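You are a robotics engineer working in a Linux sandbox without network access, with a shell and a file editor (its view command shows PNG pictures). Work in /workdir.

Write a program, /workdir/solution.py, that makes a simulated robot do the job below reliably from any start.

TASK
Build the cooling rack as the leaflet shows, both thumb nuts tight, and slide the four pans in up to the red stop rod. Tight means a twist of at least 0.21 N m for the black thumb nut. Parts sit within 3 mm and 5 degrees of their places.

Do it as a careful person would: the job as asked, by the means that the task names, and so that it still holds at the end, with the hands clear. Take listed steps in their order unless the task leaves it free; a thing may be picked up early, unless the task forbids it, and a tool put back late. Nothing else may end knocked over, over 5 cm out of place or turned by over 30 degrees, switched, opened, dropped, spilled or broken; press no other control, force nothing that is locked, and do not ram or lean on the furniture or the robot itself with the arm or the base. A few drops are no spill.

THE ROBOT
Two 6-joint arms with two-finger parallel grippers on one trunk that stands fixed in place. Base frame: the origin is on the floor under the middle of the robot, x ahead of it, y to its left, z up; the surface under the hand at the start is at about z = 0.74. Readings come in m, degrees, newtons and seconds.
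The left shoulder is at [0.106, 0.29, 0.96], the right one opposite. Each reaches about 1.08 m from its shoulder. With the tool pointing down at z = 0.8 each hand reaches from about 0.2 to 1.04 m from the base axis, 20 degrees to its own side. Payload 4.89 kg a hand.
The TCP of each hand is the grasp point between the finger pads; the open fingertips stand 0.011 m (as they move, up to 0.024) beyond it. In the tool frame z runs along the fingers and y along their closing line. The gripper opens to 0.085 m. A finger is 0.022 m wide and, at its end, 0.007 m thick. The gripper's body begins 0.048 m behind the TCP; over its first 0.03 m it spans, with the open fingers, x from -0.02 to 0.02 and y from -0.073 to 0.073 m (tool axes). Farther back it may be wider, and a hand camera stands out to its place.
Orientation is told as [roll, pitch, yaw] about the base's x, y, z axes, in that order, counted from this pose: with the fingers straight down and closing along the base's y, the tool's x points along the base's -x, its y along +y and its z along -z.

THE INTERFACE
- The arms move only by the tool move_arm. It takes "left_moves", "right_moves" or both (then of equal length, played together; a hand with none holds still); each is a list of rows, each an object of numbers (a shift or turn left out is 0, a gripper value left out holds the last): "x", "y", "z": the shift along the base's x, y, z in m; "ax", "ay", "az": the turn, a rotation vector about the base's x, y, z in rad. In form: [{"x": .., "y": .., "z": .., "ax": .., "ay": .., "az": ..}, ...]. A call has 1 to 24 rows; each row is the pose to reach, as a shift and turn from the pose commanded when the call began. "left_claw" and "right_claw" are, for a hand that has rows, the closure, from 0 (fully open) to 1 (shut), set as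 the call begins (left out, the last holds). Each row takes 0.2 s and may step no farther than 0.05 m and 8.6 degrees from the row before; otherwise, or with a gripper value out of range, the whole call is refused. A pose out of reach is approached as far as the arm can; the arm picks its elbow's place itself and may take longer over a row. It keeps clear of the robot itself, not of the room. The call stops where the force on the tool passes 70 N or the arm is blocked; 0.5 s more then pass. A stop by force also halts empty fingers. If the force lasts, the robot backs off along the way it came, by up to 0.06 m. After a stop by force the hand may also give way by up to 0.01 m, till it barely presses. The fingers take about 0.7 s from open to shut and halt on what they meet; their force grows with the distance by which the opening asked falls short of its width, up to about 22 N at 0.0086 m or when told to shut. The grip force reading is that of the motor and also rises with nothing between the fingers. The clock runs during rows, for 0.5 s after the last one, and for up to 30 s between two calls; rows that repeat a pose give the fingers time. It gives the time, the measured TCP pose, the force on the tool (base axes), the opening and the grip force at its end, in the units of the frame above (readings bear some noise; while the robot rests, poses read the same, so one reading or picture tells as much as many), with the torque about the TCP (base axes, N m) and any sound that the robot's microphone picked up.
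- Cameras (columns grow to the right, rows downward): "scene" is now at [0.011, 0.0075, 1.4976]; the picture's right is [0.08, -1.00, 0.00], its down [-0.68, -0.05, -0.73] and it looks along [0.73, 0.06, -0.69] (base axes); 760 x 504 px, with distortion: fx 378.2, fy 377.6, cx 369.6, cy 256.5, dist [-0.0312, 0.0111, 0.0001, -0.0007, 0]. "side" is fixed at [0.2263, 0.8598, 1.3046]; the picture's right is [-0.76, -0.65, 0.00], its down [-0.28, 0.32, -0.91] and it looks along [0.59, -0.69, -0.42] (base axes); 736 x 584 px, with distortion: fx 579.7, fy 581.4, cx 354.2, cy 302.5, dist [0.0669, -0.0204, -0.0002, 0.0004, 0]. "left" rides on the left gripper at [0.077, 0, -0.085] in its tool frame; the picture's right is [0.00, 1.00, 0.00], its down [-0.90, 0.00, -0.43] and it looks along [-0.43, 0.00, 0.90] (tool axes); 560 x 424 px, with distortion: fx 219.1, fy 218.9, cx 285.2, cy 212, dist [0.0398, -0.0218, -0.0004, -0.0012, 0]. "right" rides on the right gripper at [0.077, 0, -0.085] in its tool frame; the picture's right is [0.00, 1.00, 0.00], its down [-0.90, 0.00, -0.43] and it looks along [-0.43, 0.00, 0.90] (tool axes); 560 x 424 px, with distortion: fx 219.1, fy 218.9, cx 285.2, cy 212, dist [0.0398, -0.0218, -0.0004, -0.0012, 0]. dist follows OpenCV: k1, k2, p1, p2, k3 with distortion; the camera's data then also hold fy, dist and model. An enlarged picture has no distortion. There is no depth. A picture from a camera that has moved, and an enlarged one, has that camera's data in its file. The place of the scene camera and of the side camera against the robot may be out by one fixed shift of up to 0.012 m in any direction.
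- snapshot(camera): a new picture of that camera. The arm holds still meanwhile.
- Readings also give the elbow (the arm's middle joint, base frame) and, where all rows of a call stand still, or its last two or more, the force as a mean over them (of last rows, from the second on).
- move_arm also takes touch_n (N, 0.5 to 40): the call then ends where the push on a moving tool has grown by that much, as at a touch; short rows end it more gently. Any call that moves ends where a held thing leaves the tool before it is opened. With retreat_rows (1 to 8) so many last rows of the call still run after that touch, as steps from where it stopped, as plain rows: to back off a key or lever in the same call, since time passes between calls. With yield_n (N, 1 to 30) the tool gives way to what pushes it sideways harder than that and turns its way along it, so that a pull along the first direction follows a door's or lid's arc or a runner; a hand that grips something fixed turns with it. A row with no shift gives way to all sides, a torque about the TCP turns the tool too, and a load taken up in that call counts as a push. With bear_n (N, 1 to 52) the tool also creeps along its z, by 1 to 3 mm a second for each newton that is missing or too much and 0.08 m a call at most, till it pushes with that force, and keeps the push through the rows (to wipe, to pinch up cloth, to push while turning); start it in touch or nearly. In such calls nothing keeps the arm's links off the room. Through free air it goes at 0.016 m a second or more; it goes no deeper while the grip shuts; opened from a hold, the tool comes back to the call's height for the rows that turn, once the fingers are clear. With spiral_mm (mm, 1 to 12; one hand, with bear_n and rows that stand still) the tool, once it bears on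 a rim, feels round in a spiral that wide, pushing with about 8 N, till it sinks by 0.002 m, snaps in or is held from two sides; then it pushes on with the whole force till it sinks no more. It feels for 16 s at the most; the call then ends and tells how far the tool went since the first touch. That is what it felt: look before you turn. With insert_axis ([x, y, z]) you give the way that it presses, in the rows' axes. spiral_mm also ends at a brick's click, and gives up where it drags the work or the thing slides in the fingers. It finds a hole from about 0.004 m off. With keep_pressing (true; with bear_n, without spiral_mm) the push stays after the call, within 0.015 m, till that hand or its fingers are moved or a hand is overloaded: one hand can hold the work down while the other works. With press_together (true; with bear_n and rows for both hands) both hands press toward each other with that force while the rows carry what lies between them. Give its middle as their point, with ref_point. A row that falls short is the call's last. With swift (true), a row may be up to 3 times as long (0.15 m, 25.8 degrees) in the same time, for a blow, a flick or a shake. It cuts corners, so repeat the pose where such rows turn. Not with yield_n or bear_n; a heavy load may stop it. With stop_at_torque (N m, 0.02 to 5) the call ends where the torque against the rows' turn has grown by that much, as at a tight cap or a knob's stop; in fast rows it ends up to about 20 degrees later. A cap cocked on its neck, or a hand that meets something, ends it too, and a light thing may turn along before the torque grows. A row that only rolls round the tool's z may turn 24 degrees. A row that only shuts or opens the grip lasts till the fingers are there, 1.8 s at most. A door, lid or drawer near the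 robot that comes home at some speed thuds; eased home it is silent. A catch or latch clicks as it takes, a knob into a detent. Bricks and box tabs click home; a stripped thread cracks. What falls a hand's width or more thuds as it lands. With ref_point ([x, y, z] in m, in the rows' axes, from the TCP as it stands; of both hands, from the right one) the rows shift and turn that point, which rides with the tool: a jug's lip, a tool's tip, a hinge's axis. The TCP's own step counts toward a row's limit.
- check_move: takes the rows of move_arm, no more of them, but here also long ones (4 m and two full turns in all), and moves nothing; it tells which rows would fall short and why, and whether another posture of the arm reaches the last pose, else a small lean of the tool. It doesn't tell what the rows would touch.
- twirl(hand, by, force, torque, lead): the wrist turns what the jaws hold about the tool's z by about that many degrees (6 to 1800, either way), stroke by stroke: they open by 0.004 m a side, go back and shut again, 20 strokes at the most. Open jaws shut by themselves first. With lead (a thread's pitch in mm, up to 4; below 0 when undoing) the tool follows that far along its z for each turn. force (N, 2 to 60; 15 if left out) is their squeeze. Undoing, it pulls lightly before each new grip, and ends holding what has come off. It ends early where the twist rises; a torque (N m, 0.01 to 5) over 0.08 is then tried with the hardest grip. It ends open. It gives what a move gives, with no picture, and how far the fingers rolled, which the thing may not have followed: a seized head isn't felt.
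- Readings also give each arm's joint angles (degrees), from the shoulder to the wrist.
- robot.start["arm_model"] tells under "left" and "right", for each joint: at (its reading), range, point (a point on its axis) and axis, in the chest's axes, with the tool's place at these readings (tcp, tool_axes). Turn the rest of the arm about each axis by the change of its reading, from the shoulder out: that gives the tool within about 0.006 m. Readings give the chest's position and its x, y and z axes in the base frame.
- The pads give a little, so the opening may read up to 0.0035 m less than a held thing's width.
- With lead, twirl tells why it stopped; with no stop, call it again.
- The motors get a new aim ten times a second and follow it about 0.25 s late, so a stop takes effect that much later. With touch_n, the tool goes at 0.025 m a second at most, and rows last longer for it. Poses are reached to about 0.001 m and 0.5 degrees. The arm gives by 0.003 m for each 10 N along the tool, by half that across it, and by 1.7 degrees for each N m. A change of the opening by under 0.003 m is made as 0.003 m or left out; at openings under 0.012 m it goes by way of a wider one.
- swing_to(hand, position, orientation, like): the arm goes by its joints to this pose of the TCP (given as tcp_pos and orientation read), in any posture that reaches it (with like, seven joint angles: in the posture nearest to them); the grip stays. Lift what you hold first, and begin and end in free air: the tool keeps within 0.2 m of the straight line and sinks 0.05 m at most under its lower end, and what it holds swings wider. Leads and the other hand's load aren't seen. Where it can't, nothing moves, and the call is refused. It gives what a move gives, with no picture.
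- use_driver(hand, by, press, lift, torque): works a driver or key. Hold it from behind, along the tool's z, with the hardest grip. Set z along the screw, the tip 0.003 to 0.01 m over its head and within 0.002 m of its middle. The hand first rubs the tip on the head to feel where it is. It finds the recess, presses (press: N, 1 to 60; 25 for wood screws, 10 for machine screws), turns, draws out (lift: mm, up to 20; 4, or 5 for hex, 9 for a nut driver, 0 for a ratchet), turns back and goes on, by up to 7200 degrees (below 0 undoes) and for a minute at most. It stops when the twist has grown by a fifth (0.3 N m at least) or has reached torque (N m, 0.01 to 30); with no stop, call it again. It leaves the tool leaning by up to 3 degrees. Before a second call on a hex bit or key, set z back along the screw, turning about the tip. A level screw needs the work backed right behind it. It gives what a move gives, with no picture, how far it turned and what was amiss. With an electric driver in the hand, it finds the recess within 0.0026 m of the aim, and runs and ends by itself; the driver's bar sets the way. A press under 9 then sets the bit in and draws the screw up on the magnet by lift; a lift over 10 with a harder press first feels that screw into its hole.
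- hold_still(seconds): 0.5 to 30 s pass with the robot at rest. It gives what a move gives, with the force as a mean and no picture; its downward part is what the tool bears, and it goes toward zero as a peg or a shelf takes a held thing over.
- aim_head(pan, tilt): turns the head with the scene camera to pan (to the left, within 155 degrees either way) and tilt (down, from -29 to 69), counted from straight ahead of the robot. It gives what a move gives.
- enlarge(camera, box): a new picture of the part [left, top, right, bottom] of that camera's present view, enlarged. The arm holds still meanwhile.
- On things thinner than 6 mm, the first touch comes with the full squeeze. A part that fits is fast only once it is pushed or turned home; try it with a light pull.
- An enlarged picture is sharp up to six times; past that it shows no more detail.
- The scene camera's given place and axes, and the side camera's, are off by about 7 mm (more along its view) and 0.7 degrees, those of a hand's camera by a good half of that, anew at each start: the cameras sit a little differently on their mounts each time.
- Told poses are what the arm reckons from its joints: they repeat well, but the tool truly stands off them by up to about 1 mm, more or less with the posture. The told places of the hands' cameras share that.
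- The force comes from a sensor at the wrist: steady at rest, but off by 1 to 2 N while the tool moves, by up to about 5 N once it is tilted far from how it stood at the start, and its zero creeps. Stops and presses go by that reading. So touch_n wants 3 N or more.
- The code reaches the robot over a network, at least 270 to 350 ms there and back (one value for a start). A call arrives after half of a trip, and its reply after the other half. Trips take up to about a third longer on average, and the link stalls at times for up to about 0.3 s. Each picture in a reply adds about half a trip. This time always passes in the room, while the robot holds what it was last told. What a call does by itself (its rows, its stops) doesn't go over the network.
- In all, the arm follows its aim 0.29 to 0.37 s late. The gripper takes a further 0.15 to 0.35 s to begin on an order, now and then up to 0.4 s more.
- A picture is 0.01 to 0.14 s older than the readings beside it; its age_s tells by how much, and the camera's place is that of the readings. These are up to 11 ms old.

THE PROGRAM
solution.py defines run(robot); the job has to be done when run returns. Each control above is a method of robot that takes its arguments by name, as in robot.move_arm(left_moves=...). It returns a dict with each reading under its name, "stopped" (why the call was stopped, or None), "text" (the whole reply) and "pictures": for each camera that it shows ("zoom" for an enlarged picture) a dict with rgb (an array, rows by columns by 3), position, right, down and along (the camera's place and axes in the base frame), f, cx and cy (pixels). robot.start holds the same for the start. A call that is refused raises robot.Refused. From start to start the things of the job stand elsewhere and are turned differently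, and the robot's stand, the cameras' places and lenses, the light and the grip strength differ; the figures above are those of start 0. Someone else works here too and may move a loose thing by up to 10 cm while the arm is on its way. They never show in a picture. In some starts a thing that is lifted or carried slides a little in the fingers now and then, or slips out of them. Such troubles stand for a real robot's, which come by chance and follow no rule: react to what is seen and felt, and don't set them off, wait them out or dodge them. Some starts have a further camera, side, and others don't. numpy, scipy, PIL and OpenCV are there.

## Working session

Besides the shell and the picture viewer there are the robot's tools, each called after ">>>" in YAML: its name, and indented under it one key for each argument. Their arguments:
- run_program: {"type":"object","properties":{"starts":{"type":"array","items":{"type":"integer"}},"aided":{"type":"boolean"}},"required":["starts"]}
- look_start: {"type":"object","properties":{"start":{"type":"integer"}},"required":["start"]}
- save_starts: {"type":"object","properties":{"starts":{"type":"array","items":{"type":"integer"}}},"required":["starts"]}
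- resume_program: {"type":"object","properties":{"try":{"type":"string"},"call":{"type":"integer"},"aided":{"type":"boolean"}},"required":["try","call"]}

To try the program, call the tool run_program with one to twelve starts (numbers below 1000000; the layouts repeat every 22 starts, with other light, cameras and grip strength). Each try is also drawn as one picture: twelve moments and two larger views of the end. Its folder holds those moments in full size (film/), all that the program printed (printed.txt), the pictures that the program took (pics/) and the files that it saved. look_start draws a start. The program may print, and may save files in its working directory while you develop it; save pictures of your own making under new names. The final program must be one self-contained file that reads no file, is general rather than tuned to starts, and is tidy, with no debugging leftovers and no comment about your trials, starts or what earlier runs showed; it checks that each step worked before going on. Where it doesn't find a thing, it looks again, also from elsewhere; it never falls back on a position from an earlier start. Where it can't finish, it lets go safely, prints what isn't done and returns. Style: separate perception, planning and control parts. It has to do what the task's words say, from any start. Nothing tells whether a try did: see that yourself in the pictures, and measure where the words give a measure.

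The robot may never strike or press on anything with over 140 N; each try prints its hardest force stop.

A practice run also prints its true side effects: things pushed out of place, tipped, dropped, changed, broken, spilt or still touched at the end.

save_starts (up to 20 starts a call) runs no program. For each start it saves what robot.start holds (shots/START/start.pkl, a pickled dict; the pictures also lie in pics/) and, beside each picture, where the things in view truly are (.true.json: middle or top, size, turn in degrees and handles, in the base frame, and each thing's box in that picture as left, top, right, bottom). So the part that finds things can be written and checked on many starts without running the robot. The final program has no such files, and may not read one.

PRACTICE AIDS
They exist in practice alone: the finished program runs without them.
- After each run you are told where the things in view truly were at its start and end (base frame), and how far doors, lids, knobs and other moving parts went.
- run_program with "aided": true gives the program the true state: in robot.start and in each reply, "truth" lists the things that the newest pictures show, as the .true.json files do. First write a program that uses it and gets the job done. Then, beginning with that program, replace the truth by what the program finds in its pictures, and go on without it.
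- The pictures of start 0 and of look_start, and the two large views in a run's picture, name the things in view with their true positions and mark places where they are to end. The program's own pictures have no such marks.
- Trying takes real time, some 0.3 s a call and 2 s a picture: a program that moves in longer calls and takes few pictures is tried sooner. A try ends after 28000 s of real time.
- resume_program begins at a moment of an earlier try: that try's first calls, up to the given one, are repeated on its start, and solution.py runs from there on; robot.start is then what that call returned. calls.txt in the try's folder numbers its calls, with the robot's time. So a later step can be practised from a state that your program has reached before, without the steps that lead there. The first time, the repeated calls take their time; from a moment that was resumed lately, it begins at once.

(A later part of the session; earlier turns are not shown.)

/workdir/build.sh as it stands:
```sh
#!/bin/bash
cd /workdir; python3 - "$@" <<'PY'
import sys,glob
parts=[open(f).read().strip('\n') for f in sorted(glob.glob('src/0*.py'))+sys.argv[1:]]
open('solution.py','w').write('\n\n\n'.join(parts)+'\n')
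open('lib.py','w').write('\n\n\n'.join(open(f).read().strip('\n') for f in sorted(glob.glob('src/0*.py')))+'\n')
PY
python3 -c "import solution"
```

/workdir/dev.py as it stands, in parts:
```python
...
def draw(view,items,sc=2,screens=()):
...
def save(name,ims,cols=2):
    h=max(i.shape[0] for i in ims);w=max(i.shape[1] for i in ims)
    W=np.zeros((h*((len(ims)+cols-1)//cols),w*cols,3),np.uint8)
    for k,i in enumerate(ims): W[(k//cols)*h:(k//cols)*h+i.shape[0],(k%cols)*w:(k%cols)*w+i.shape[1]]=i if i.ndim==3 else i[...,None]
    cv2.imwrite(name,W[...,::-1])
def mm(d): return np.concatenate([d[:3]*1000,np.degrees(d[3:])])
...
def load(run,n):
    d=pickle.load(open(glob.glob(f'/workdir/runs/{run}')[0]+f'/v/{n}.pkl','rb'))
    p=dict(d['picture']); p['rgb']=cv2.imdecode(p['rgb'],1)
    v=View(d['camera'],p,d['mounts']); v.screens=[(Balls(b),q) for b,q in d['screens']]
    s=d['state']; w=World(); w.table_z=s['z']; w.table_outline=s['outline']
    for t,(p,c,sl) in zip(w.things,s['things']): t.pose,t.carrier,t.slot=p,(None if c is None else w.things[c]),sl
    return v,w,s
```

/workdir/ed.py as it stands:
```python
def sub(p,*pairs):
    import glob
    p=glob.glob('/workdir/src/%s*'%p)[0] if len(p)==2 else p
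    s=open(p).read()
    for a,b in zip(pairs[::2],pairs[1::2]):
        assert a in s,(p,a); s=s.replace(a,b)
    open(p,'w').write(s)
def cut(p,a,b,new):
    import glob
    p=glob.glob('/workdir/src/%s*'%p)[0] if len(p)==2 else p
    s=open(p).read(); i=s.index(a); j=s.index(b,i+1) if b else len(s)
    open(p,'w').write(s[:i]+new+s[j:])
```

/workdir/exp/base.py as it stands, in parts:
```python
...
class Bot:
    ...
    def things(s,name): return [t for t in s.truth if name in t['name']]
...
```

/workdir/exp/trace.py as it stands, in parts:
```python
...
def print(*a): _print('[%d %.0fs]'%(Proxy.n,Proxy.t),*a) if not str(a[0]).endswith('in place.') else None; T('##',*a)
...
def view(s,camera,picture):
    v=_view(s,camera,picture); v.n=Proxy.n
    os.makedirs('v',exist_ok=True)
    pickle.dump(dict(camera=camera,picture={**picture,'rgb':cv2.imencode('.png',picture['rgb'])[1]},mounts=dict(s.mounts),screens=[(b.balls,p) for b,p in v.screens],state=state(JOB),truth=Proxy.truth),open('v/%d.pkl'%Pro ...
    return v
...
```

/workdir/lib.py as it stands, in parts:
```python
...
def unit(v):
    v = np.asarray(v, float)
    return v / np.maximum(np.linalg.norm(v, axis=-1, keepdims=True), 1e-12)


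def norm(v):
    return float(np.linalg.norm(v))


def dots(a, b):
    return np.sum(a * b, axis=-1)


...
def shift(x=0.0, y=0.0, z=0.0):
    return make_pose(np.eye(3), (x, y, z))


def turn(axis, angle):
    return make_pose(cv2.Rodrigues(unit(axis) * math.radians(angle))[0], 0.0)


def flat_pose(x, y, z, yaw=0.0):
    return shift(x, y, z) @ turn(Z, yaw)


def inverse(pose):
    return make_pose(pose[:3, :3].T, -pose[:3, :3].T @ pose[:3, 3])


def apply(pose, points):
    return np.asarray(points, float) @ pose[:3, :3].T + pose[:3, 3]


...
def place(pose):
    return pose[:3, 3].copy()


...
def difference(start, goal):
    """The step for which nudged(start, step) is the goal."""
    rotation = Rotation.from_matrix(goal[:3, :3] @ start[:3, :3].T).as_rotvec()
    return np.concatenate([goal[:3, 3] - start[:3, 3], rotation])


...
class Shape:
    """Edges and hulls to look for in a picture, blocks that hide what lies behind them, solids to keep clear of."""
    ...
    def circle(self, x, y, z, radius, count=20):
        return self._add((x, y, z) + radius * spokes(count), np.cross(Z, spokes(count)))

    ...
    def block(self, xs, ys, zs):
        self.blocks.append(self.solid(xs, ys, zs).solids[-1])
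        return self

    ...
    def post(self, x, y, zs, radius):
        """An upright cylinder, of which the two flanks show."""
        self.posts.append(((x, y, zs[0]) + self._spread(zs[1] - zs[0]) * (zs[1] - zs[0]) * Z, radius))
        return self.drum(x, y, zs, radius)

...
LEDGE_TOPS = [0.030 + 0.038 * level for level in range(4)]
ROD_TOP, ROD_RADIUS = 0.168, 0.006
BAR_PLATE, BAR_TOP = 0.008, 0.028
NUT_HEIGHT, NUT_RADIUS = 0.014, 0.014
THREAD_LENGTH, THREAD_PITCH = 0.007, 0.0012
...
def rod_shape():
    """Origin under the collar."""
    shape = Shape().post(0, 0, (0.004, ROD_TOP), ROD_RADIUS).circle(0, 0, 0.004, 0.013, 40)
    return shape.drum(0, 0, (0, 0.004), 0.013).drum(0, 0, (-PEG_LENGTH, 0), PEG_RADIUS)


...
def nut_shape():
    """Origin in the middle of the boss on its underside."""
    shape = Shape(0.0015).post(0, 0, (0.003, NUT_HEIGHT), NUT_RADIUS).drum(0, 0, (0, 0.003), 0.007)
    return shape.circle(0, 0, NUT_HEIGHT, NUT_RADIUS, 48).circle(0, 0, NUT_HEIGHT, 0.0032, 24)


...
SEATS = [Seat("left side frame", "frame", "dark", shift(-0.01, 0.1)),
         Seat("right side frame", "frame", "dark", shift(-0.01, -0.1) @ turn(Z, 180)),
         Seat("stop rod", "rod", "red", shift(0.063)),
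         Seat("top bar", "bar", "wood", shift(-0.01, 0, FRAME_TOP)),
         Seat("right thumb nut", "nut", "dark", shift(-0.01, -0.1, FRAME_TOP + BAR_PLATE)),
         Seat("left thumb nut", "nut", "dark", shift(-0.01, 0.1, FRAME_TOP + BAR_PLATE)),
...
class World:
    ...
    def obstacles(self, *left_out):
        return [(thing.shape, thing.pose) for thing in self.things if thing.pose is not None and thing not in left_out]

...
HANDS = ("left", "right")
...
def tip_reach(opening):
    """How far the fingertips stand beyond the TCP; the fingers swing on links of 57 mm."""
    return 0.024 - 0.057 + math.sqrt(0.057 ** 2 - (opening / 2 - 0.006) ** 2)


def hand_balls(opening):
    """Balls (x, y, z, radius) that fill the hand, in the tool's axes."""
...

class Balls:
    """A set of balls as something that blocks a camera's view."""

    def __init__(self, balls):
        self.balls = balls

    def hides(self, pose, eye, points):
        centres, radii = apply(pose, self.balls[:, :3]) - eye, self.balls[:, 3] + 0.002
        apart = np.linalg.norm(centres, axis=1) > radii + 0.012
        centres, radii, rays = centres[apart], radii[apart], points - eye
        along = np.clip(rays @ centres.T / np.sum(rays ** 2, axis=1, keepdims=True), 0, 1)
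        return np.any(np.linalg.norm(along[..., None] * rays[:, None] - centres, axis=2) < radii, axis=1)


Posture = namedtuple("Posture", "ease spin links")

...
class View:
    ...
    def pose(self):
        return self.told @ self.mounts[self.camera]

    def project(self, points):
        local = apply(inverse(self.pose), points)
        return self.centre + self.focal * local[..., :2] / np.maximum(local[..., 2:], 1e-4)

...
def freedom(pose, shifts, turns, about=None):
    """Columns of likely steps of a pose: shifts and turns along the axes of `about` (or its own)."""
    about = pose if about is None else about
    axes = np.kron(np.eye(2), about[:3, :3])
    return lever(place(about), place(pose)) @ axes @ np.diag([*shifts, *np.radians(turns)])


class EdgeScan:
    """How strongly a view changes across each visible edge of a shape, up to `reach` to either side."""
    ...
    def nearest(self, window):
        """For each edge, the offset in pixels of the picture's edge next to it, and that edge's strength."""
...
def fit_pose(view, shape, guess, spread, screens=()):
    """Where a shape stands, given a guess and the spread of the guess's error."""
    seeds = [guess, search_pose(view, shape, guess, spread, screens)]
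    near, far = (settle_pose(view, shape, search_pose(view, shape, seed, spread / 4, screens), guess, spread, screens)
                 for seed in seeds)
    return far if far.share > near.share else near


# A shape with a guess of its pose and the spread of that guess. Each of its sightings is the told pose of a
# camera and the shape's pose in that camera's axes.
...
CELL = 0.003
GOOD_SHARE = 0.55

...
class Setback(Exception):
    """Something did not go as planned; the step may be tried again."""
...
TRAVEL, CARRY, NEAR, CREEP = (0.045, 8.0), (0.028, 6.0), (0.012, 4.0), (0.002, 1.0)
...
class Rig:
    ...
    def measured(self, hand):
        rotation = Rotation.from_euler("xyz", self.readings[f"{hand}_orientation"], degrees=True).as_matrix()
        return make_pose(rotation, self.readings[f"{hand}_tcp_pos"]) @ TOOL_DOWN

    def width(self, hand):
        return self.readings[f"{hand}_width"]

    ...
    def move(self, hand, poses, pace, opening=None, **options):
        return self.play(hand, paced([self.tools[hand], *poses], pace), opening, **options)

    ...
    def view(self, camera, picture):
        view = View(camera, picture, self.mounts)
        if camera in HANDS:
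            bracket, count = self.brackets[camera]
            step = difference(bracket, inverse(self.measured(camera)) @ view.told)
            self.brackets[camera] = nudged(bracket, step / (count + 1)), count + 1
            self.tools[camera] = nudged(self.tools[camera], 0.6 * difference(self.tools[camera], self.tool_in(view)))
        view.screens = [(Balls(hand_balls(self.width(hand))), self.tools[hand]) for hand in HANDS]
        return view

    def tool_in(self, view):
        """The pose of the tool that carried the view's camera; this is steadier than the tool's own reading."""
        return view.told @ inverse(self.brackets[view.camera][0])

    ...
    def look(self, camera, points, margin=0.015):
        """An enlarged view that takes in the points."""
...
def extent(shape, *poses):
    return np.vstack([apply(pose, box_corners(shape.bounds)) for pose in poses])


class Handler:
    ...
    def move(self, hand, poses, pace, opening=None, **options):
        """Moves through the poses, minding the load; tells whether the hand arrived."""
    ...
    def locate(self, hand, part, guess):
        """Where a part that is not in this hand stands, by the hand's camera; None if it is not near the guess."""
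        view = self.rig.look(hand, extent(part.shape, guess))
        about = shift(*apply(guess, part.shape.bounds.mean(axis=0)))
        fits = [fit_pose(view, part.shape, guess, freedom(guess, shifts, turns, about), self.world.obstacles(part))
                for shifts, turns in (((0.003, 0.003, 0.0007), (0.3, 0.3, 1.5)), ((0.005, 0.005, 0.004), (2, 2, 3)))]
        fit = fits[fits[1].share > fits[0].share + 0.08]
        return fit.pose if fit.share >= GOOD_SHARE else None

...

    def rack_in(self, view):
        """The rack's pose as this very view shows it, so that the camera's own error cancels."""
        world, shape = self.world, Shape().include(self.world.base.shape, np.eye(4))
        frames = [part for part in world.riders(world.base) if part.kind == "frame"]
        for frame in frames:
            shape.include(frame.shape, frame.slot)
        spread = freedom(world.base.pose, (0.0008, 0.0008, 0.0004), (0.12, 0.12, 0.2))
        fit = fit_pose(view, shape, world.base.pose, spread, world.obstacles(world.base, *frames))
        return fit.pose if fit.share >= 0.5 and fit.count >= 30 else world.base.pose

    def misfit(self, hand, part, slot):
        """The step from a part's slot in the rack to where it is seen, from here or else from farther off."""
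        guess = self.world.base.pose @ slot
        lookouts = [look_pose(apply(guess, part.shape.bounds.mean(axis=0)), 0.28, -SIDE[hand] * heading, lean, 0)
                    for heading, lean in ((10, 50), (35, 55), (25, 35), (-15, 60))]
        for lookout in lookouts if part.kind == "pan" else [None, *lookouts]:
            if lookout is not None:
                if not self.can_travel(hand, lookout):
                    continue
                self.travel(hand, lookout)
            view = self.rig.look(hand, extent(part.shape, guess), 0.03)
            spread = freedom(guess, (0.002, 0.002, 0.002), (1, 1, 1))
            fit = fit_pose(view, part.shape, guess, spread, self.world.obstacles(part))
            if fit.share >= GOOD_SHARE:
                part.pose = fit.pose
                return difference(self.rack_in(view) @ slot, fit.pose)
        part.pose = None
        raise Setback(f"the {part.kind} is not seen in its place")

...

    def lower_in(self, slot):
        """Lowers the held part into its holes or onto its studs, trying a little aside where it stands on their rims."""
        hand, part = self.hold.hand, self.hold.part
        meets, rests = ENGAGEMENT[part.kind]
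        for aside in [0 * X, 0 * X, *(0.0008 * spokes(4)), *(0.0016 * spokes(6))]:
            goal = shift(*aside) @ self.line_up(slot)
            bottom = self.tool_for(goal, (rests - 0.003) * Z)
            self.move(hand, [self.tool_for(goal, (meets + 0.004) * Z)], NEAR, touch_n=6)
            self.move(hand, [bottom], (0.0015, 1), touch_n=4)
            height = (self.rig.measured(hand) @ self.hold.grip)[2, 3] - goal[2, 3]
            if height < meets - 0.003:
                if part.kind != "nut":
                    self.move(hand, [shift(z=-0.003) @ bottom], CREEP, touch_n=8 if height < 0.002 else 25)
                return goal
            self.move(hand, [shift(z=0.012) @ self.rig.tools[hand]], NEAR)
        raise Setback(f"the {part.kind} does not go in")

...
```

View /workdir/pics/a.png

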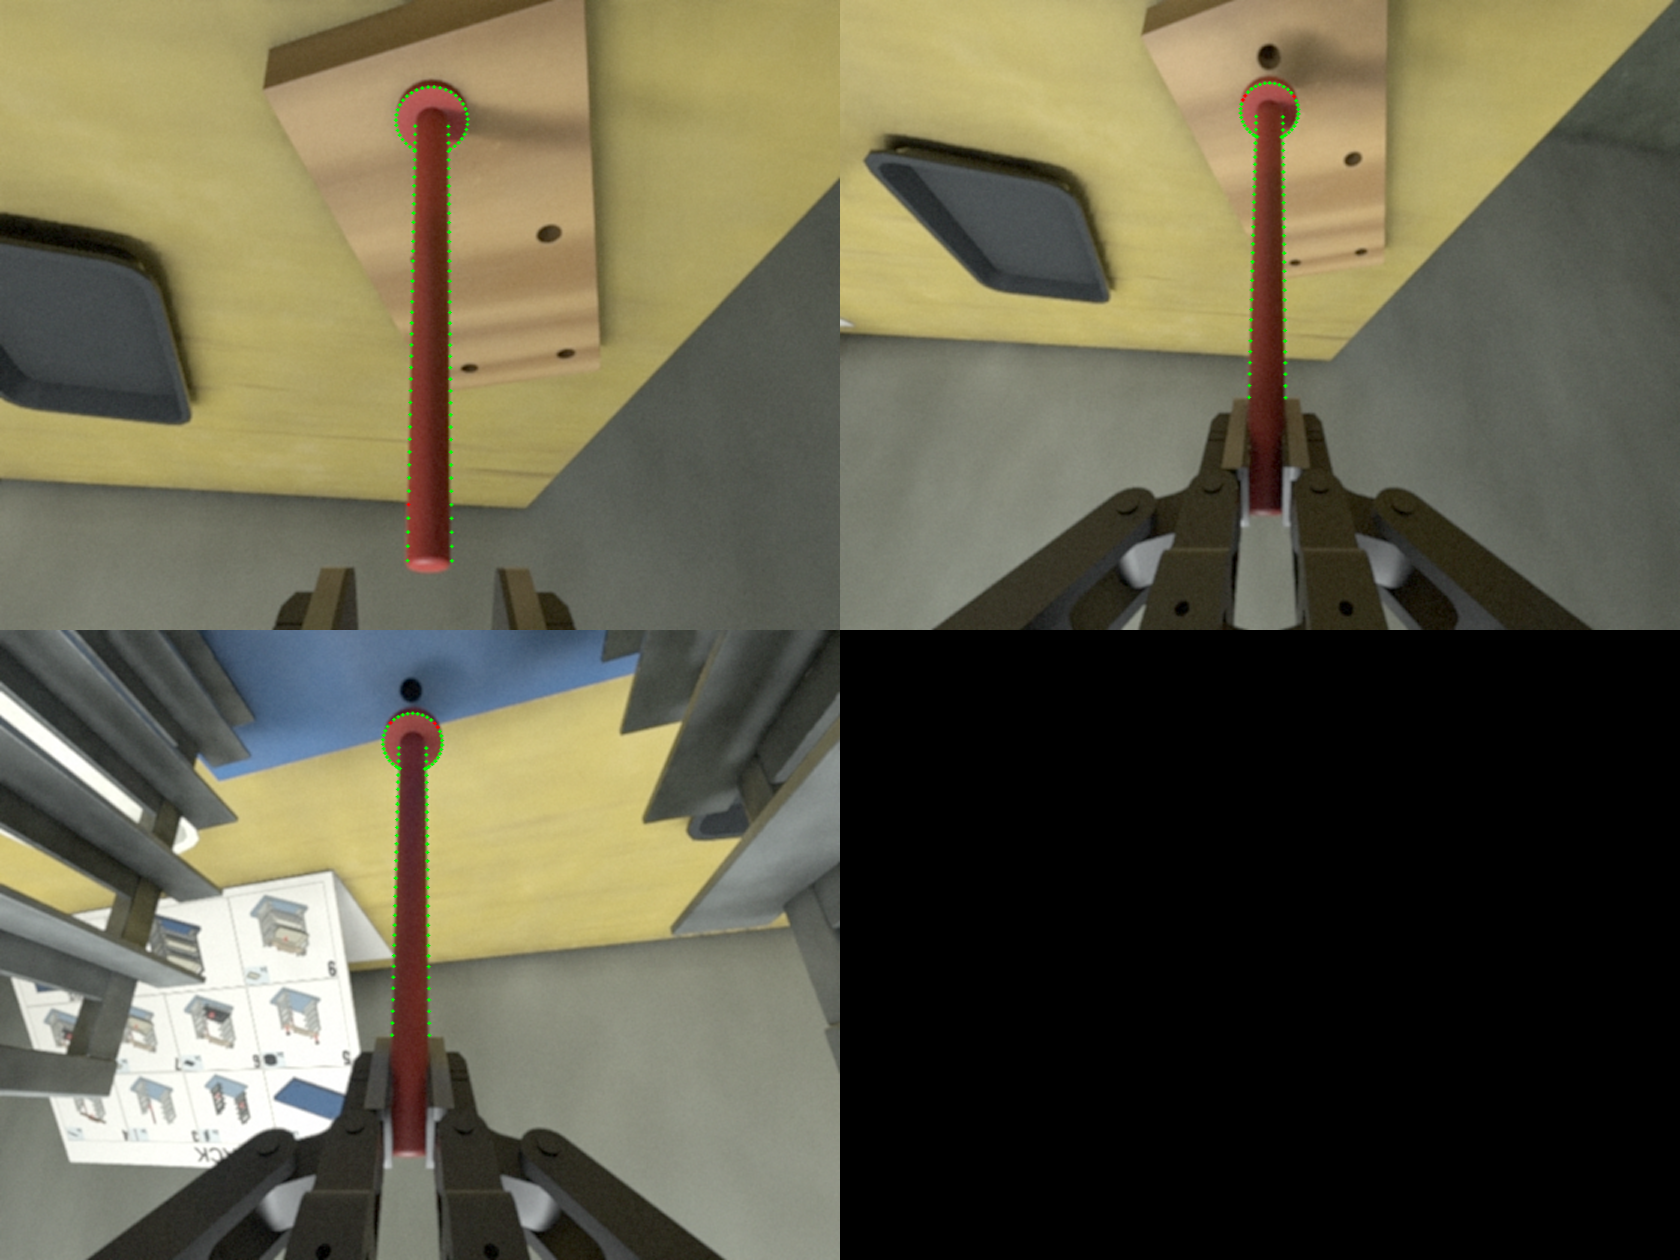

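```bash
cd /workdir; grep -v " mv " runs/014_start0/trace.txt | sed -E 's/ [01]\.[0-9]{2}\/[0-9]+( [01]\.[0-9]{2}\/[0-9]+){3,}//; s/array//g; s/np.float64//g; s/ +/ /g' | awk '/===== top bar/{f=1} f' | cut -c1-210 | head -60; python3 - <<'E'
from dev import *
ims=[]
for run,n,i in (('014_start0',98,3),('014_start0',312,5)):
    v,w,s=load(run,n); r=w.parts[i]
    if i==5: r=min([p for p in w.parts if p.kind=='nut'],key=lambda p:-p.pose[1,3]); r.pose=w.base.pose@SEATS[5].pose
    ims.append(draw(v,[(r.shape,r.pose)],1.3))
save('pics/a.png',ims,2)
E
```

```text
[93 202s] ===== top bar
[96 209s] survey le[1070 -308 869] ba[869 50 749] ho[866 530 748] ba[ 794 -344 753] nu[ 789 -414 746] nu[ 886 -475 746] pa[ 696 -130 749] pa[ 858 -212 749] pa[936 290 749] pa[740 316 749]
[96 209s] next_leg ((1.5), 'right', 2, 'seat') 
[96 209s] next_leg ((1.5), 'right', 2, 'seat') 
[98 214s] locate ('bar', None) 0.52/189 0.57/184
[98 214s] install raised ['0.99/216', '0.98/86', '0.99/86', '0.98/375', '0.97/371', '0.84/371', '0.96/373', '0.52/189', '0.57/184']
[98 214s] ## Trying again: the bar is no longer where it was seen.
[98 214s] ===== top bar
[101 218s] survey le[1070 -308 869] ba[869 50 749] ho[866 530 748] ba[ 852 -358 753] nu[ 789 -414 746] nu[ 886 -475 746] pa[ 696 -130 749] pa[ 858 -212 749] pa[936 290 749] pa[740 316 749]
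[101 218s] next_leg ((1.5), 'right', 2, 'seat') 
[101 218s] next_leg ((1.5), 'right', 2, 'seat') 
[103 224s] locate ('bar', ([ 1.3, 0.7, -0.1, 0. , -0.3, 0. ])) 0.96/161 0.95/161
[107 232s] regard ('bar', 'toolframe', ([0.8, 0.1, 0.3, 0.3, 0.9, 0.2]))
[109 238s] regard ('bar', 'toolframe', ([-0.2, -0.1, 0.1, 0.1, -0.1, -0.1]))
[109 238s] rack_in [ 0. 0.6 0.1 -0. -0. -0. ] 0.68/136
[115 250s] rack_in [-0.4 0.6 -0.1 0. 0.1 0.1] 0.66/717
[115 250s] misfit ('bar', ([0. , 1.4, 0.2, 0.3, 0.2, 0. ])) 0.93/148 0.66/717
[115 250s] ## The top bar is in place.
[115 250s] ===== right thumb nut
[118 256s] survey le[1070 -308 869] ba[869 50 749] ho[866 530 748] nu[ 789 -414 746] nu[ 886 -475 746] pa[ 696 -130 749] pa[ 858 -212 749] pa[936 290 749] pa[740 316 749]
[118 256s] next_leg ((2.6), 'right', 1, 'seat') 
[118 256s] next_leg ((2.6), 'right', 1, 'seat') 
[118 256s] next_leg ((2.6), 'right', 1, 'seat') 
[120 261s] locate ('nut', ([0.3, 1.3, 0.9, 0.2, 0.2, 0.7])) 1.00/86 1.00/86
[124 268s] regard ('nut', 'toolframe', ([ 0. , 0.2, -0.4, -0. , 0.5, -0. ]))
[126 274s] regard ('nut', 'toolframe', ([-0.3, -0.1, 0.4, -0.1, -0.2, 0. ]))
[126 274s] rack_in [-0.7 0.7 0.2 0.1 0. 0. ] 0.77/356
[131 283s] rack_in [-1.1 0.9 0.4 0.2 -0.1 0.1] 0.90/186
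[131 283s] misfit ('nut', ([-0.1, -0.5, 0.4, -0.4, 0.6, -0. ])) 0.99/86 0.90/186
[133 285s] rack_in [-0.4 0.6 0.1 0.1 -0. 0. ] 0.90/241
[219 499s] pull_tight (0.24125177199717207, (2219.400187240514)) 
[233 517s] pull_tight (0.38238885838602743, (2237.026256373278)) 
[236 521s] rack_in [-0.8 0.8 0.4 0.2 0.1 -0.1] 0.85/631
[236 521s] misfit ('nut', ([-0. , -0.8, 1.2, -0.4, -0. , 0. ])) 0.98/86 0.85/631
[236 521s] ## The right thumb nut is tight at 0.38 N m.
[236 521s] ===== left thumb nut
[239 527s] survey le[1070 -308 869] ba[869 50 749] ho[866 530 748] nu[ 886 -475 746] pa[ 696 -130 749] pa[ 858 -212 749] pa[936 290 749] pa[740 316 749]
[239 527s] next_leg ((6.2), 'right', 3, 'seat') 
[239 527s] next_leg ((6.2), 'right', 3, 'seat') 
[241 533s] locate ('nut', ([-0.6, 2.4, 0.8, 0.2, 0.2, 0.2])) 0.99/86 1.00/86
[245 541s] regard ('nut', 'toolframe', ([-0.5, 0.2, 0.6, -0.1, -0.4, 0. ]))
[248 551s] regard ('nut', 'toolframe', ([-0.4, -0. , 0.6, -0. , -0.3, 0. ]))
[248 551s] rack_in [-0.7 0.3 -0.2 -0.1 -0. -0. ] 0.92/53
[253 560s] rack_in [-0.7 0.4 -0.2 -0.1 -0. -0.1] 0.90/40
[253 560s] misfit ('nut', ([-1.2, -0.8, 0.2, 0. , 0.5, 0.1])) 1.00/86 0.90/40
[256 571s] rack_in [ 0.3 0.2 -0.1 -0.1 0. -0.1] 0.83/177
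[309 692s] pull_tight (0.34350228486540246, (2189.226069132764)) 
[312 696s] rack_in [-0.6 0.9 0. 0. -0. -0.5] 0.98/234
[312 696s] misfit ('nut', ([ 0.5, -1.7, 3.1, -1.2, -0.1, 0.4])) 0.98/86 0.98/234
[312 696s] ## Trying again: the nut took 0.34 N m and sits 3.5 mm off its place.
[314 700s] rack_in [ 0.5 0.1 0.1 -0.1 0. -0.5] 0.83/136
[336 730s] pull_tight (0.3173954323022976, (2222.1521382655287)) 
[339 734s] rack_in [-0.6 1.1 0. 0.1 0. -0.4] 0.98/236
[339 734s] misfit ('nut', ([ 0.5, -1.2, 2.3, -0.7, 0.2, 0.6])) 0.99/86 0.98/236
[339 734s] ## Trying again: the nut took 0.32 N m and sits 2.6 mm off its place.
[341 739s] rack_in [ 0.6 0. 0.1 -0.1 0. -0.4] 0.84/166
[354 757s] pull_tight (0.3484363114935761, (2228.478207398293)) 
[357 761s] rack_in [-0.7 0.3 -0.1 -0.1 -0. -0.4] 0.99/149
[357 761s] misfit ('nut', ([ 1.3, -1.1, 2.7, -0.5, -0.5, 0.5])) 1.00/86 0.99/149
[357 761s] ## Trying again: the nut took 0.35 N m and sits 3.2 mm off its place.
```

```bash
cd /workdir && cat > tr.sh <<'E'
#!/bin/bash
# tr.sh run from to : compact trace lines
awk -v a=$2 -v b=$3 '{n=substr($1,2)+0} n>=a&&n<=b' /workdir/runs/$1/trace.txt | sed -E "s/ (left|right) joints allow[^]]*\]//g; s/ [01]\.[0-9]{2}\/[0-9]+( [01]\.[0-9]{2}\/[0-9]+){4,}//; s/array//g; s/np.float64//g; s/ +/ /g; s/,//g; s/'//g; s/ \((left|right) hand\)//" | grep -E "${4:-.}" | cut -c1-${5:-190}
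E
chmod +x tr.sh; ./tr.sh 014_start0 296 336 | sed -E 's/\[0\.8[0-9]+ [^]]*\]//' | cut -c1-130
```

```text
[296 677s] mv l 3 {swift: True}  [0.1 0.0 140.3] F [-0.5 0.6 0.9] M [-0.1 -0.06 0.02] w 0.04 0.0
[297 679s] mv l 1  [0.0 0.0 140.1] F [-0.3 0.8 1.0] M [-0.06 -0.09 0.01] w 0.0273 21.5
[298 680s] mv l 1  [0.0 0.0 137.1] F [-1.2 0.3 1.0] M [0.0 -0.18 0.08] w 0.0268 21.8
[299 681s] mv l 1  [0.0 0.0 134.0] F [-0.2 0.7 1.0] M [-0.06 -0.07 0.04] w 0.0264 22.0
[300 682s] mv l 1  [0.0 0.0 131.0] F [-0.2 0.5 1.3] M [0.0 -0.05 0.12] w 0.026 21.7
[301 684s] mv l 1  [0.0 0.0 128.2] F [-0.5 0.2 1.5] M [-0.04 -0.1 0.14] w 0.026 21.8
[302 685s] mv l 1  [0.0 0.0 125.0] F [-0.4 -2.3 1.0] M [-0.07 -0.14 0.17] w 0.026 21.9
[303 686s] mv l 1  [0.0 0.0 122.3] F [-0.7 -0.8 0.8] M [0.03 -0.11 0.22] w 0.026 21.7
[304 687s] mv l 1  [0.0 0.0 119.0] F [-0.3 0.2 1.3] M [0.0 -0.03 0.26] w 0.026 21.5
[305 688s] mv l 1  [0.1 0.0 116.0] F [-3.4 0.2 1.1] M [-0.03 -0.04 0.24] w 0.026 21.6
[306 689s] mv l 1  [0.1 0.0 112.9] F [-0.4 -3.0 1.0] M [0.02 -0.08 0.28] w 0.026 21.8
[307 690s] mv l 1  [0.1 0.1 110.2] F [0.0 -2.3 1.1] M [-0.05 -0.03 0.31] w 0.026 21.9
[308 691s] mv l 1  [0.1 0.1 106.9] F [-0.1 -2.1 1.5] M [-0.1 -0.08 0.36] w 0.026 22.0
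[309 692s] mv l 1  [0.2 0.1 104.3] F [-4.1 -2.7 1.2] M [0.0 -0.16 0.36] w 0.026 22.0
[309 692s] pull_tight (0.34350228486540246 (2189.226069132764)) 
[310 694s] mv l 1  [0.2 0.1 103.1] F [-1.0 0.2 0.9] M [-0.01 -0.12 -0.01] w 0.0405 0.0
[311 696s] mv l 6  [0.2 0.1 103.1] F [-0.2 0.7 0.7] M [-0.09 -0.03 0.01] w 0.0405 0.1
[312 696s] rack_in [-0.6 0.9 0. 0. -0. -0.5] 0.98/234
[312 696s] misfit (nut ([ 0.5 -1.7 3.1 -1.2 -0.1 0.4])) 0.98/86 0.98/234
[312 696s] ## Trying again: the nut took 0.34 N m and sits 3.5 mm off its place.
[313 700s] mv l 15  [-0.2 0.1 -10.1] F [-0.2 0.0 1.1] M [0.02 -0.03 0.0] w 0.0405 0.0
[314 700s] rack_in [ 0.5 0.1 0.1 -0.1 0. -0.5] 0.83/136
[315 703s] mv l 3 {touch_n: 6}  [-0.2 0.1 -10.0] F [-0.4 0.6 1.5] M [-0.04 -0.05 0.0] w 0.0405 0.1
[316 704s] mv l 1  [-0.2 0.1 -10.0] F [-0.4 0.7 1.6] M [-0.05 -0.06 -0.01] w 0.0405 0.0
[317 706s] mv l 7 {swift: True}  [-0.1 -0.3 140.0] F [-0.9 0.8 1.3] M [-0.12 -0.15 0.02] w 0.0405 0.0
[318 708s] mv l 1  [-0.1 -0.3 139.9] F [-2.0 -1.3 1.5] M [-0.07 -0.07 0.04] w 0.0273 21.6
[319 709s] mv l 19 {swift: False stop_at_torque: 0.13}  [0.0 -0.3 139.9] F [-3.3 0.4 1.1] M [-0.07 -0.12 -0.1] w 0.0273 21.2 stopp
[320 710s] mv l 1  [0.0 -0.3 139.9] F [-0.5 0.5 0.9] M [-0.07 -0.08 -0.01] w 0.0405 0.0
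[321 711s] mv l 1  [0.0 -0.3 139.9] F [-0.8 0.7 1.0] M [-0.1 -0.13 -0.02] w 0.0405 0.1
[322 712s] mv l 1  [0.0 -0.3 139.9] F [-1.1 0.6 1.1] M [-0.08 -0.15 -0.01] w 0.0405 0.1
[323 714s] mv l 1  [0.0 -0.3 139.9] F [-1.2 0.4 1.1] M [-0.05 -0.18 -0.01] w 0.0405 0.0
[324 715s] mv l 1 {swift: True}  [0.0 -0.3 139.9] F [-1.1 0.3 1.4] M [-0.03 -0.15 0.0] w 0.0405 0.1
[325 716s] mv l 1  [0.1 -0.4 139.9] F [-3.4 -0.2 1.3] M [-0.04 -0.02 0.02] w 0.0273 21.3
[326 717s] mv l 1  [0.0 0.0 137.4] F [-4.4 -2.5 1.4] M [-0.02 -0.12 0.32] w 0.0275 21.4
[327 718s] mv l 1  [0.1 0.1 134.3] F [-4.3 -2.3 1.6] M [-0.1 -0.17 0.29] w 0.0275 22.2
[328 720s] mv l 1  [0.3 0.1 131.0] F [-2.4 -3.7 1.6] M [-0.08 -0.08 0.3] w 0.0279 22.1
[329 721s] mv l 1  [0.0 -0.2 128.0] F [-2.0 -2.9 1.1] M [-0.11 -0.01 0.25] w 0.0279 22.1
[330 722s] mv l 1  [-0.1 0.2 124.5] F [-3.6 -2.3 1.0] M [-0.12 -0.08 0.2] w 0.0279 21.8
[331 723s] mv l 1  [0.1 0.2 121.8] F [-2.6 -3.6 1.2] M [-0.05 -0.04 0.21] w 0.0279 22.3
[332 724s] mv l 1  [-0.1 0.0 118.7] F [-3.5 -2.3 0.9] M [-0.08 -0.06 0.14] w 0.0275 21.8
[333 725s] mv l 1  [0.1 0.0 115.7] F [-1.2 -2.1 1.4] M [-0.04 -0.01 0.12] w 0.0275 22.1
[334 726s] mv l 1  [-0.1 0.2 112.9] F [-1.1 -1.2 1.4] M [-0.14 0.05 0.11] w 0.0273 21.6
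[335 728s] mv l 1  [0.0 -0.2 109.8] F [-3.5 -0.6 1.2] M [-0.01 -0.05 0.04] w 0.0268 21.8
[336 730s] mv l 1  [-0.2 0.0 106.5] F [-2.0 -0.9 1.0] M [0.0 -0.05 -0.02] w 0.0264 21.4
[336 730s] pull_tight (0.3173954323022976 (2222.1521382655287)) 
```

View /workdir/pics/a.png

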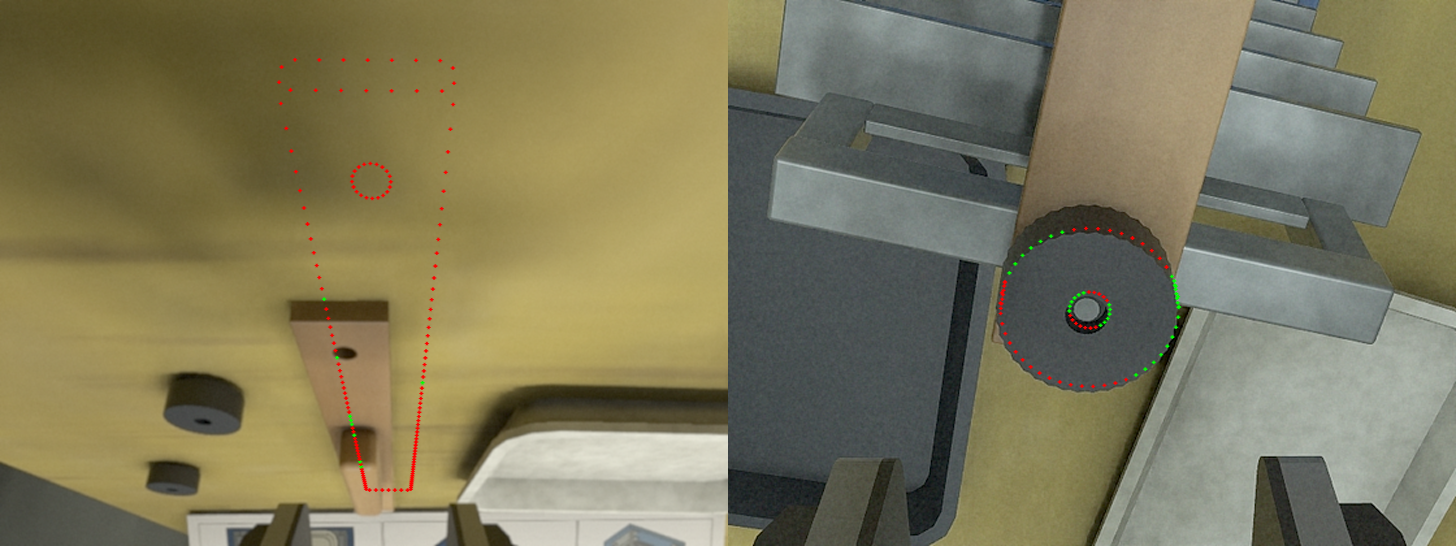

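```bash
cd /workdir && cat > t9.py <<'E'
from dev import *
import re
def events(pat,runs='014_*'):
    for run in sorted(glob.glob('runs/'+runs)):
        for l in open(run+'/trace.txt'):
            if re.search(pat,l): yield run[5:],int(l[1:].split()[0])
if __name__=='__main__':
  for kind in ('nut','rod'):
    for run,n in events(r"\] locate \('%s', arr"%kind):
        v,w,s=load(run,n); eye=place(v.pose)
        p=min([p for p in w.parts if p.kind==kind and p.pose is not None],key=lambda p:norm(v.project(p.middle)-v.size/2))
        g=p.pose.copy(); g=flat_pose(*g[:2,3],w.table_z+(0.022 if kind=='rod' else 0))
        f=fit_pose(v,p.shape,g,freedom(g,(.003,.003,.00005),(.05,.05,1)))
        out=[]
        parts={'nut':[Shape().circle(0,0,.014,.014,48),Shape().circle(0,0,.014,.0032,24),Shape(.0015).post(0,0,(.003,.014),.014)],
               'rod':[Shape().circle(0,0,.004,.013,40),Shape().circle(0,0,ROD_TOP,.006,24),Shape().post(0,0,(.004,ROD_TOP),.006)]}[kind]
        for sh in parts:
            if not sh.blocks: sh.block((0,1e-5),(0,1e-5),(0,1e-5))
            sc=EdgeScan(v,sh,f.pose,.002); off,st=sc.nearest(.0007); loc=apply(inverse(f.pose),sc.points); rad=unit(loc*(1,1,0))@f.pose[:3,:3].T
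            A=np.column_stack([dots(sc.slopes[:,:3],rad),sc.slopes[:,2]]); ok=st>.4
            x=np.linalg.lstsq(A[ok][:,:1+(not sh.posts)],off[ok],rcond=None)[0]; out.append((x*1000).round(2))
        print(run,n,kind,*out)
E
python3 t9.py; ./tr.sh 014_start1 347 433 'locate|regard|misfit|====|next_leg|stopp' 150
```

```text
014_start0 120 nut [ 0.09 -0.03] [0.09 0.06] [0.18]
014_start0 241 nut [ 0.06 -0.03] [0.06 0.04] [0.17]
014_start1 126 nut [0.09 0.02] [0.15 0.08] [0.29]
014_start1 234 nut [ 0.13 -0.01] [0.13 0.04] [0.3]
014_start0 80 rod [-0.01  0.03] [0.7  0.08] [-0.1]
014_start1 82 rod [0.09 0.26] [ 0.19 -0.11] [-0.12]
014_start2 80 rod [-0.12 -0.16] [ 0.14 -0.55] [-0.2]
[347 728s] misfit (nut ([-0.1 -1.  1.4 -0.1 0.2 0.8])) 1.00/86 0.99/145
[347 728s] ===== lower black pan
[350 734s] next_leg ((0.6) left 1 seat) 
[350 734s] next_leg ((10.0) left 2 table) 
[350 734s] next_leg ((0.6) left 1 seat) 
[353 742s] locate (pan ([ 0.7 0.2 0.5 0.  -0.1 0.2])) 0.99/362 0.99/362
[357 750s] regard (pan toolframe ([-0.2 -0.4 -0.5 -0.1 0.3 0.2]))
[359 754s] regard (pan toolframe ([-0.  0.  -0.  -0.1 -0.  -0. ]))
[365 770s] misfit (pan ([ 0.3 -0.5 0.4 0.  -0.1 0.1])) 0.92/291 0.87/922
[365 770s] ===== lower silver pan
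[368 776s] next_leg ((0.9) right 0 seat) 
[368 776s] next_leg ((0.9) right 0 seat) 
[368 776s] next_leg ((0.9) right 0 seat) 
[370 783s] locate (pan ([ 4.9 -2.  0.2 0.1 -0.  -0.1])) 0.96/322 0.95/322
[372 785s] locate (pan ([-0.3 0.2 -0.  0.  0.  -0. ])) 0.98/334 0.98/334
[376 793s] regard (pan toolframe ([ 0.1 -0.3 0.  0.2 0.4 0.3]))
[378 799s] regard (pan toolframe ([ 0.1 -0.1 5.  -0.4 -0.1 0.1]))
[380 802s] regard (pan toolframe ([ 0.  -0.  0.2 -0.  -0.  0. ]))
[386 818s] misfit (pan ([ 0.2 -0.8 0.4 -0.  0.1 0.3])) 0.93/291 0.83/985
[386 818s] ===== upper black pan
[389 823s] next_leg ((10.2) left 2 table) 
[389 823s] next_leg ((10.2) left 2 table) 
[391 830s] locate (pan ([-2.2 0.7 0.5 0.  -0.1 0.1])) 0.97/364 0.97/364
[395 838s] regard (pan toolframe ([ 0.5 0.  -0.4 0.2 -0.  0.2]))
[397 841s] regard (pan toolframe ([ 0.  0.  -0.  -0.1 0.  -0. ]))
[401 850s] next_leg ((0.5) left 1 seat) 
[403 853s] locate (pan ([ 0.6 0.2 0.3 0.  -0.  0.1])) 0.97/360 0.97/360
[407 861s] regard (pan toolframe ([ 0.3 -0.3 -0.1 -0.1 0.  0.1]))
[409 867s] regard (pan toolframe ([ 0.  -0.1 0.1 -0.2 -0.  0. ]))
[415 883s] misfit (pan ([-0.1 -0.8 0.5 0.1 -0.  -0.2])) 0.90/291 0.86/717
[415 883s] ===== upper silver pan
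[418 889s] next_leg ((0.4) right 0 seat) 
[418 889s] next_leg ((0.4) right 0 seat) 
[420 896s] locate (pan ([-0.4 -1.2 0.1 0.  0.  -0.1])) 1.00/335 1.00/335
[424 904s] regard (pan toolframe ([-0.3 -0.3 -0.5 0.3 0.1 0.3]))
[426 908s] regard (pan toolframe ([ 0.  0.1 -0.  0.1 0.  0. ]))
[432 924s] misfit (pan ([-0.2 -0.6 0.4 0.1 -0.1 0.3])) 0.83/250 0.86/418
```

```bash
cd /workdir && python3 - <<'E'
from ed import sub,cut
sub('01','''    shape = Shape().post(0, 0, (0.004, ROD_TOP), ROD_RADIUS).circle(0, 0, 0.004, 0.013, 40)
''','''    shape = Shape().post(0, 0, (0.004, ROD_TOP), ROD_RADIUS)
    shape.circle(0, 0, 0.004, 0.013, 40).circle(0, 0, ROD_TOP, ROD_RADIUS, 32)
''','ROD_TOP, ROD_RADIUS = 0.168, 0.006','ROD_TOP, ROD_RADIUS = 0.168, 0.00587',
'NUT_HEIGHT, NUT_RADIUS = 0.014, 0.014','NUT_HEIGHT, NUT_RADIUS = 0.014, 0.01413','NUT_HEIGHT, 0.0032, 24','NUT_HEIGHT, 0.0033, 24')
cut('02','class Balls:','Posture =','''def hand_screen(opening):
    """The hand as something that blocks a camera's view, in the tool's axes."""
    pad, tip = opening / 2, tip_reach(opening)
    shape = Shape().block((-0.021, 0.021), (-0.075, 0.075), (-0.08, -0.04)).block((-0.044, 0.044), (-0.044, 0.044), (-0.3, -0.075))
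    for side in (-1, 1):
        for half, inner, outer, back, front in ((0.0125, -0.001, 0.01, 0.02, -0.002), (0.015, -0.001, 0.024, 0.045, 0.015),
                                                (0.021, 0.002, 0.05, 0.07, 0.035)):
            shape.block((-half, half), (side * (pad + inner), side * (pad + outer)), (tip - back, tip - front))
    return shape


''')
sub('06','(Balls(hand_balls(self.width(hand))), self.tools[hand])','(hand_screen(self.width(hand)), self.tools[hand])')
sub('03','''# A shape with a guess of its pose and''','''def fit_likeliest(view, shape, guesses, screens):
    """The fit from the first of the guesses (pose and spread), unless a later one is clearly better."""
    best = None
    for guess, spread in guesses:
        fit = fit_pose(view, shape, guess, spread, screens)
        if best is None or fit.share > best.share + 0.05:
            best = fit
    return best


# A shape with a guess of its pose and''')
cut('07','        fits = [fit_pose(view, part.shape, guess, freedom(guess, shifts','    def rack_in','''        doubts = [((0.003, 0.003, 0.0007), (0.3, 0.3, 1.5)), ((0.005, 0.005, 0.004), (2, 2, 3))]
        guesses = [(guess, freedom(guess, *doubt, about)) for doubt in doubts]
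        fit = fit_likeliest(view, part.shape, guesses, self.world.obstacles(part))
        return fit.pose if fit.share >= CLOSE_SHARE else None

    def regard(self, *other_poses):
        """Measures how the part sits in the fingers; gives the view, which also shows the part's other poses."""
        hand, part, grip, _ = self.hold
        view = self.rig.look(hand, extent(part.shape, part.pose, *other_poses), 0.025)
        tool = self.rig.tool_in(view)
        fit = fit_in_hand(view, part.shape, tool, grip, self.world.obstacles(part))
        if fit.share < GOOD_SHARE:
            raise Setback(f"the {part.kind} is not seen in the fingers as it should be")
        part.pose, self.hold = fit.pose, self.hold._replace(grip=inverse(tool) @ fit.pose)
        return view

''')
sub('03','''# A shape with a guess of its pose and''','''def fit_in_hand(view, shape, tool, grip, screens):
    """Where a held shape is: as it was gripped, or slid out of the fingers, or swung round between them."""
    pads = tool @ shift(z=0.012)
    slid = [pads @ shift(z=out) @ turn(Y, swing) @ inverse(pads) @ tool @ grip
            for out, swing in [(0, 0), (0.006, 0), (0.012, 0), *((0.002, swing) for swing in (-7, 7, -14, 14, -22, 22, -32, 32))]]
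    guesses = [(slid[0], freedom(slid[0], (0.0007, 0.0005, 0.0007), (0.4, 0.5, 0.4), pads))]
    guesses += [(pose, freedom(pose, (0.003, 0.0007, 0.003), (0.7, 3, 0.7), pads)) for pose in slid]
    return fit_likeliest(view, shape, guesses, screens)


# A shape with a guess of its pose and''')
sub('04','GOOD_SHARE = 0.55','''# The share of a model's edges that has to be borne out, from afar and from close by.
GOOD_SHARE, CLOSE_SHARE = 0.55, 0.7''')
sub('07','''            spread = freedom(guess, (0.002, 0.002, 0.002), (1, 1, 1))
            fit = fit_pose(view, part.shape, guess, spread, self.world.obstacles(part))
            if fit.share >= GOOD_SHARE:''','''            guesses = [(guess, freedom(guess, [shifts] * 3, [turns] * 3)) for shifts, turns in ((0.0007, 0.4), (0.003, 1.5))]
            fit = fit_likeliest(view, part.shape, guesses, self.world.obstacles(part))
            if fit.share >= CLOSE_SHARE:''')
cut('07','            height = (self.rig.measured(hand) @ self.hold.grip)','            self.move(hand, [shift(z=0.012)','''            if self.height_over(goal) < meets - 0.003 and part.kind != "nut":
                self.move(hand, [shift(z=-0.003) @ bottom], CREEP, touch_n=8 if self.height_over(goal) < 0.002 else 20)
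            if self.height_over(goal) < rests + 0.0025:
                return
''')
sub('07','''    def lower_in(self, slot):''','''    def height_over(self, goal):
        return (self.rig.measured(self.hold.hand) @ self.hold.grip)[2, 3] - goal[2, 3]

    def lower_in(self, slot):''')
sub('/workdir/exp/trace.py','screens=[(b.balls,p) for b,p in v.screens]','widths={h:s.width(h) for h in HANDS}')
sub('/workdir/dev.py',"v.screens=[(Balls(b),q) for b,q in d['screens']]","v.screens=[(hand_screen(d['widths'][h] if 'widths' in d else 2*(d['screens'][k][0][0,1]-.0035)),d['state']['tools'][h]) for k,h in enumerate(HANDS)]")
E
./build.sh exp/trace.py; rm -f trace.txt; cat > t10.py <<'E'
from t9 import *
ims=[]
for run,n in events(r"\] regard \('(rod|nut)"):
    v,w,s=load(run,n); h,i,_,g=s['hold']; p=w.things[i]; tool=v.told@inverse(s['brackets'][h][0]); grip=inverse(g[0])
    out=[]
    for pre in (np.eye(4),shift(z=-.005),shift(.003,0,-.003)):
        f=fit_in_hand(v,p.shape,tool,pre@grip,w.obstacles(p)); out.append('%s %.2f/%d'%(mm(difference(tool@grip,f.pose))[:3].round(1),f.share,f.count))
    print(run,n,p.kind,*out)
E
python3 t10.py
```

```text
014_start0 84 rod [-0.9 -0.3  1.2] 0.92/113 [-0.7 -0.2  1.1] 0.93/113 [-3.  -1.   0.8] 0.88/113
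014_start0 87 rod [-0.9  0.1  1.1] 0.93/113 [-1.6  0.1  2.1] 0.92/113 [-0.7  0.1  0.9] 0.94/113
014_start0 124 nut [ 0.8 -0.1 -0.4] 1.00/58 [ 1.4 -0.2 -0.8] 1.00/58 [-1.8  0.7  1.3] 1.00/60
014_start0 126 nut [ 0.4  0.6 -0.3] 0.98/58 [-1.6 -1.1  1.3] 0.98/60 [-1.8 -1.4  1.5] 0.98/60
014_start0 245 nut [ 0.6  0.2 -0.1] 1.00/56 [ 1.4 -0.1 -0.4] 1.00/56 [-2.8  1.2  1.2] 1.00/56
014_start0 248 nut [ 0.2  0.5 -0. ] 1.00/56 [ 0.9  0.9 -0.3] 1.00/56 [-3.1 -1.2  1.3] 1.00/56
014_start1 86 rod [-0.3 -0.8  0.8] 0.94/112 [-3.1 -3.1  3.3] 0.89/103 [-2.  -2.2  0.7] 0.89/112
014_start1 89 rod [-0.8 -0.1  0.8] 0.94/112 [-2.6 -0.1  3.2] 0.93/103 [-2.8 -0.1  0.7] 0.89/112
014_start1 93 rod [-0.8 -0.1  0.8] 0.96/112 [-2.5 -0.   3.2] 0.97/102 [-2.8 -0.   0.7] 0.90/112
014_start1 95 rod [-0.9 -0.1  0.8] 0.94/113 [-2.6 -0.   3.1] 0.89/112 [-2.8 -0.   0.7] 0.90/112
014_start1 130 nut [ 1.2 -0.7 -0.4] 1.00/60 [-0.6 -0.3  1.5] 1.00/60 [-0.8 -0.2  1.8] 1.00/60
014_start1 133 nut [ 0.4  1.3 -0.4] 0.98/60 [ 0.4 -0.4  1.5] 0.98/60 [ 0.4 -0.7  1.7] 0.98/60
014_start1 137 nut [ 0.4  1.3 -0.4] 1.00/60 [ 0.4 -0.4  1.4] 1.00/60 [ 0.4 -0.6  1.6] 1.00/60
014_start1 141 nut [ 0.4  1.3 -0.4] 1.00/60 [ 0.4 -0.4  1.5] 1.00/60 [ 0.4 -0.7  1.7] 1.00/60
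014_start1 145 nut [ 0.4  1.2 -0.4] 1.00/60 [ 0.4 -0.4  1.4] 1.00/60 [ 0.4 -0.6  1.6] 1.00/60
014_start1 238 nut [ 0.3 -0.5 -0.6] 0.98/60 [ 0.6 -0.6 -0.8] 0.98/60 [-2.2  0.3  1.2] 0.98/60
014_start1 241 nut [ 0.3 -0.3 -0.6] 0.92/60 [ 0.7 -0.3 -0.8] 0.92/60 [-2.6 -1.   1.5] 0.93/60
014_start1 245 nut [ 0.4 -0.3 -0.8] 0.95/60 [ 0.4 -0.3 -0.8] 0.95/60 [-2.4 -1.   1.3] 0.95/60
014_start2 84 rod [ 0.  -0.2 -0.2] 0.97/110 [ 0.  -0.2 -0.2] 0.98/110 [-2.  -0.4 -0.4] 0.92/112
014_start2 87 rod [-0.2 -0.  -0.2] 0.94/112 [-2.9  0.7  3.8] 0.90/112 [-1.8  0.5 -0.4] 0.89/114
```

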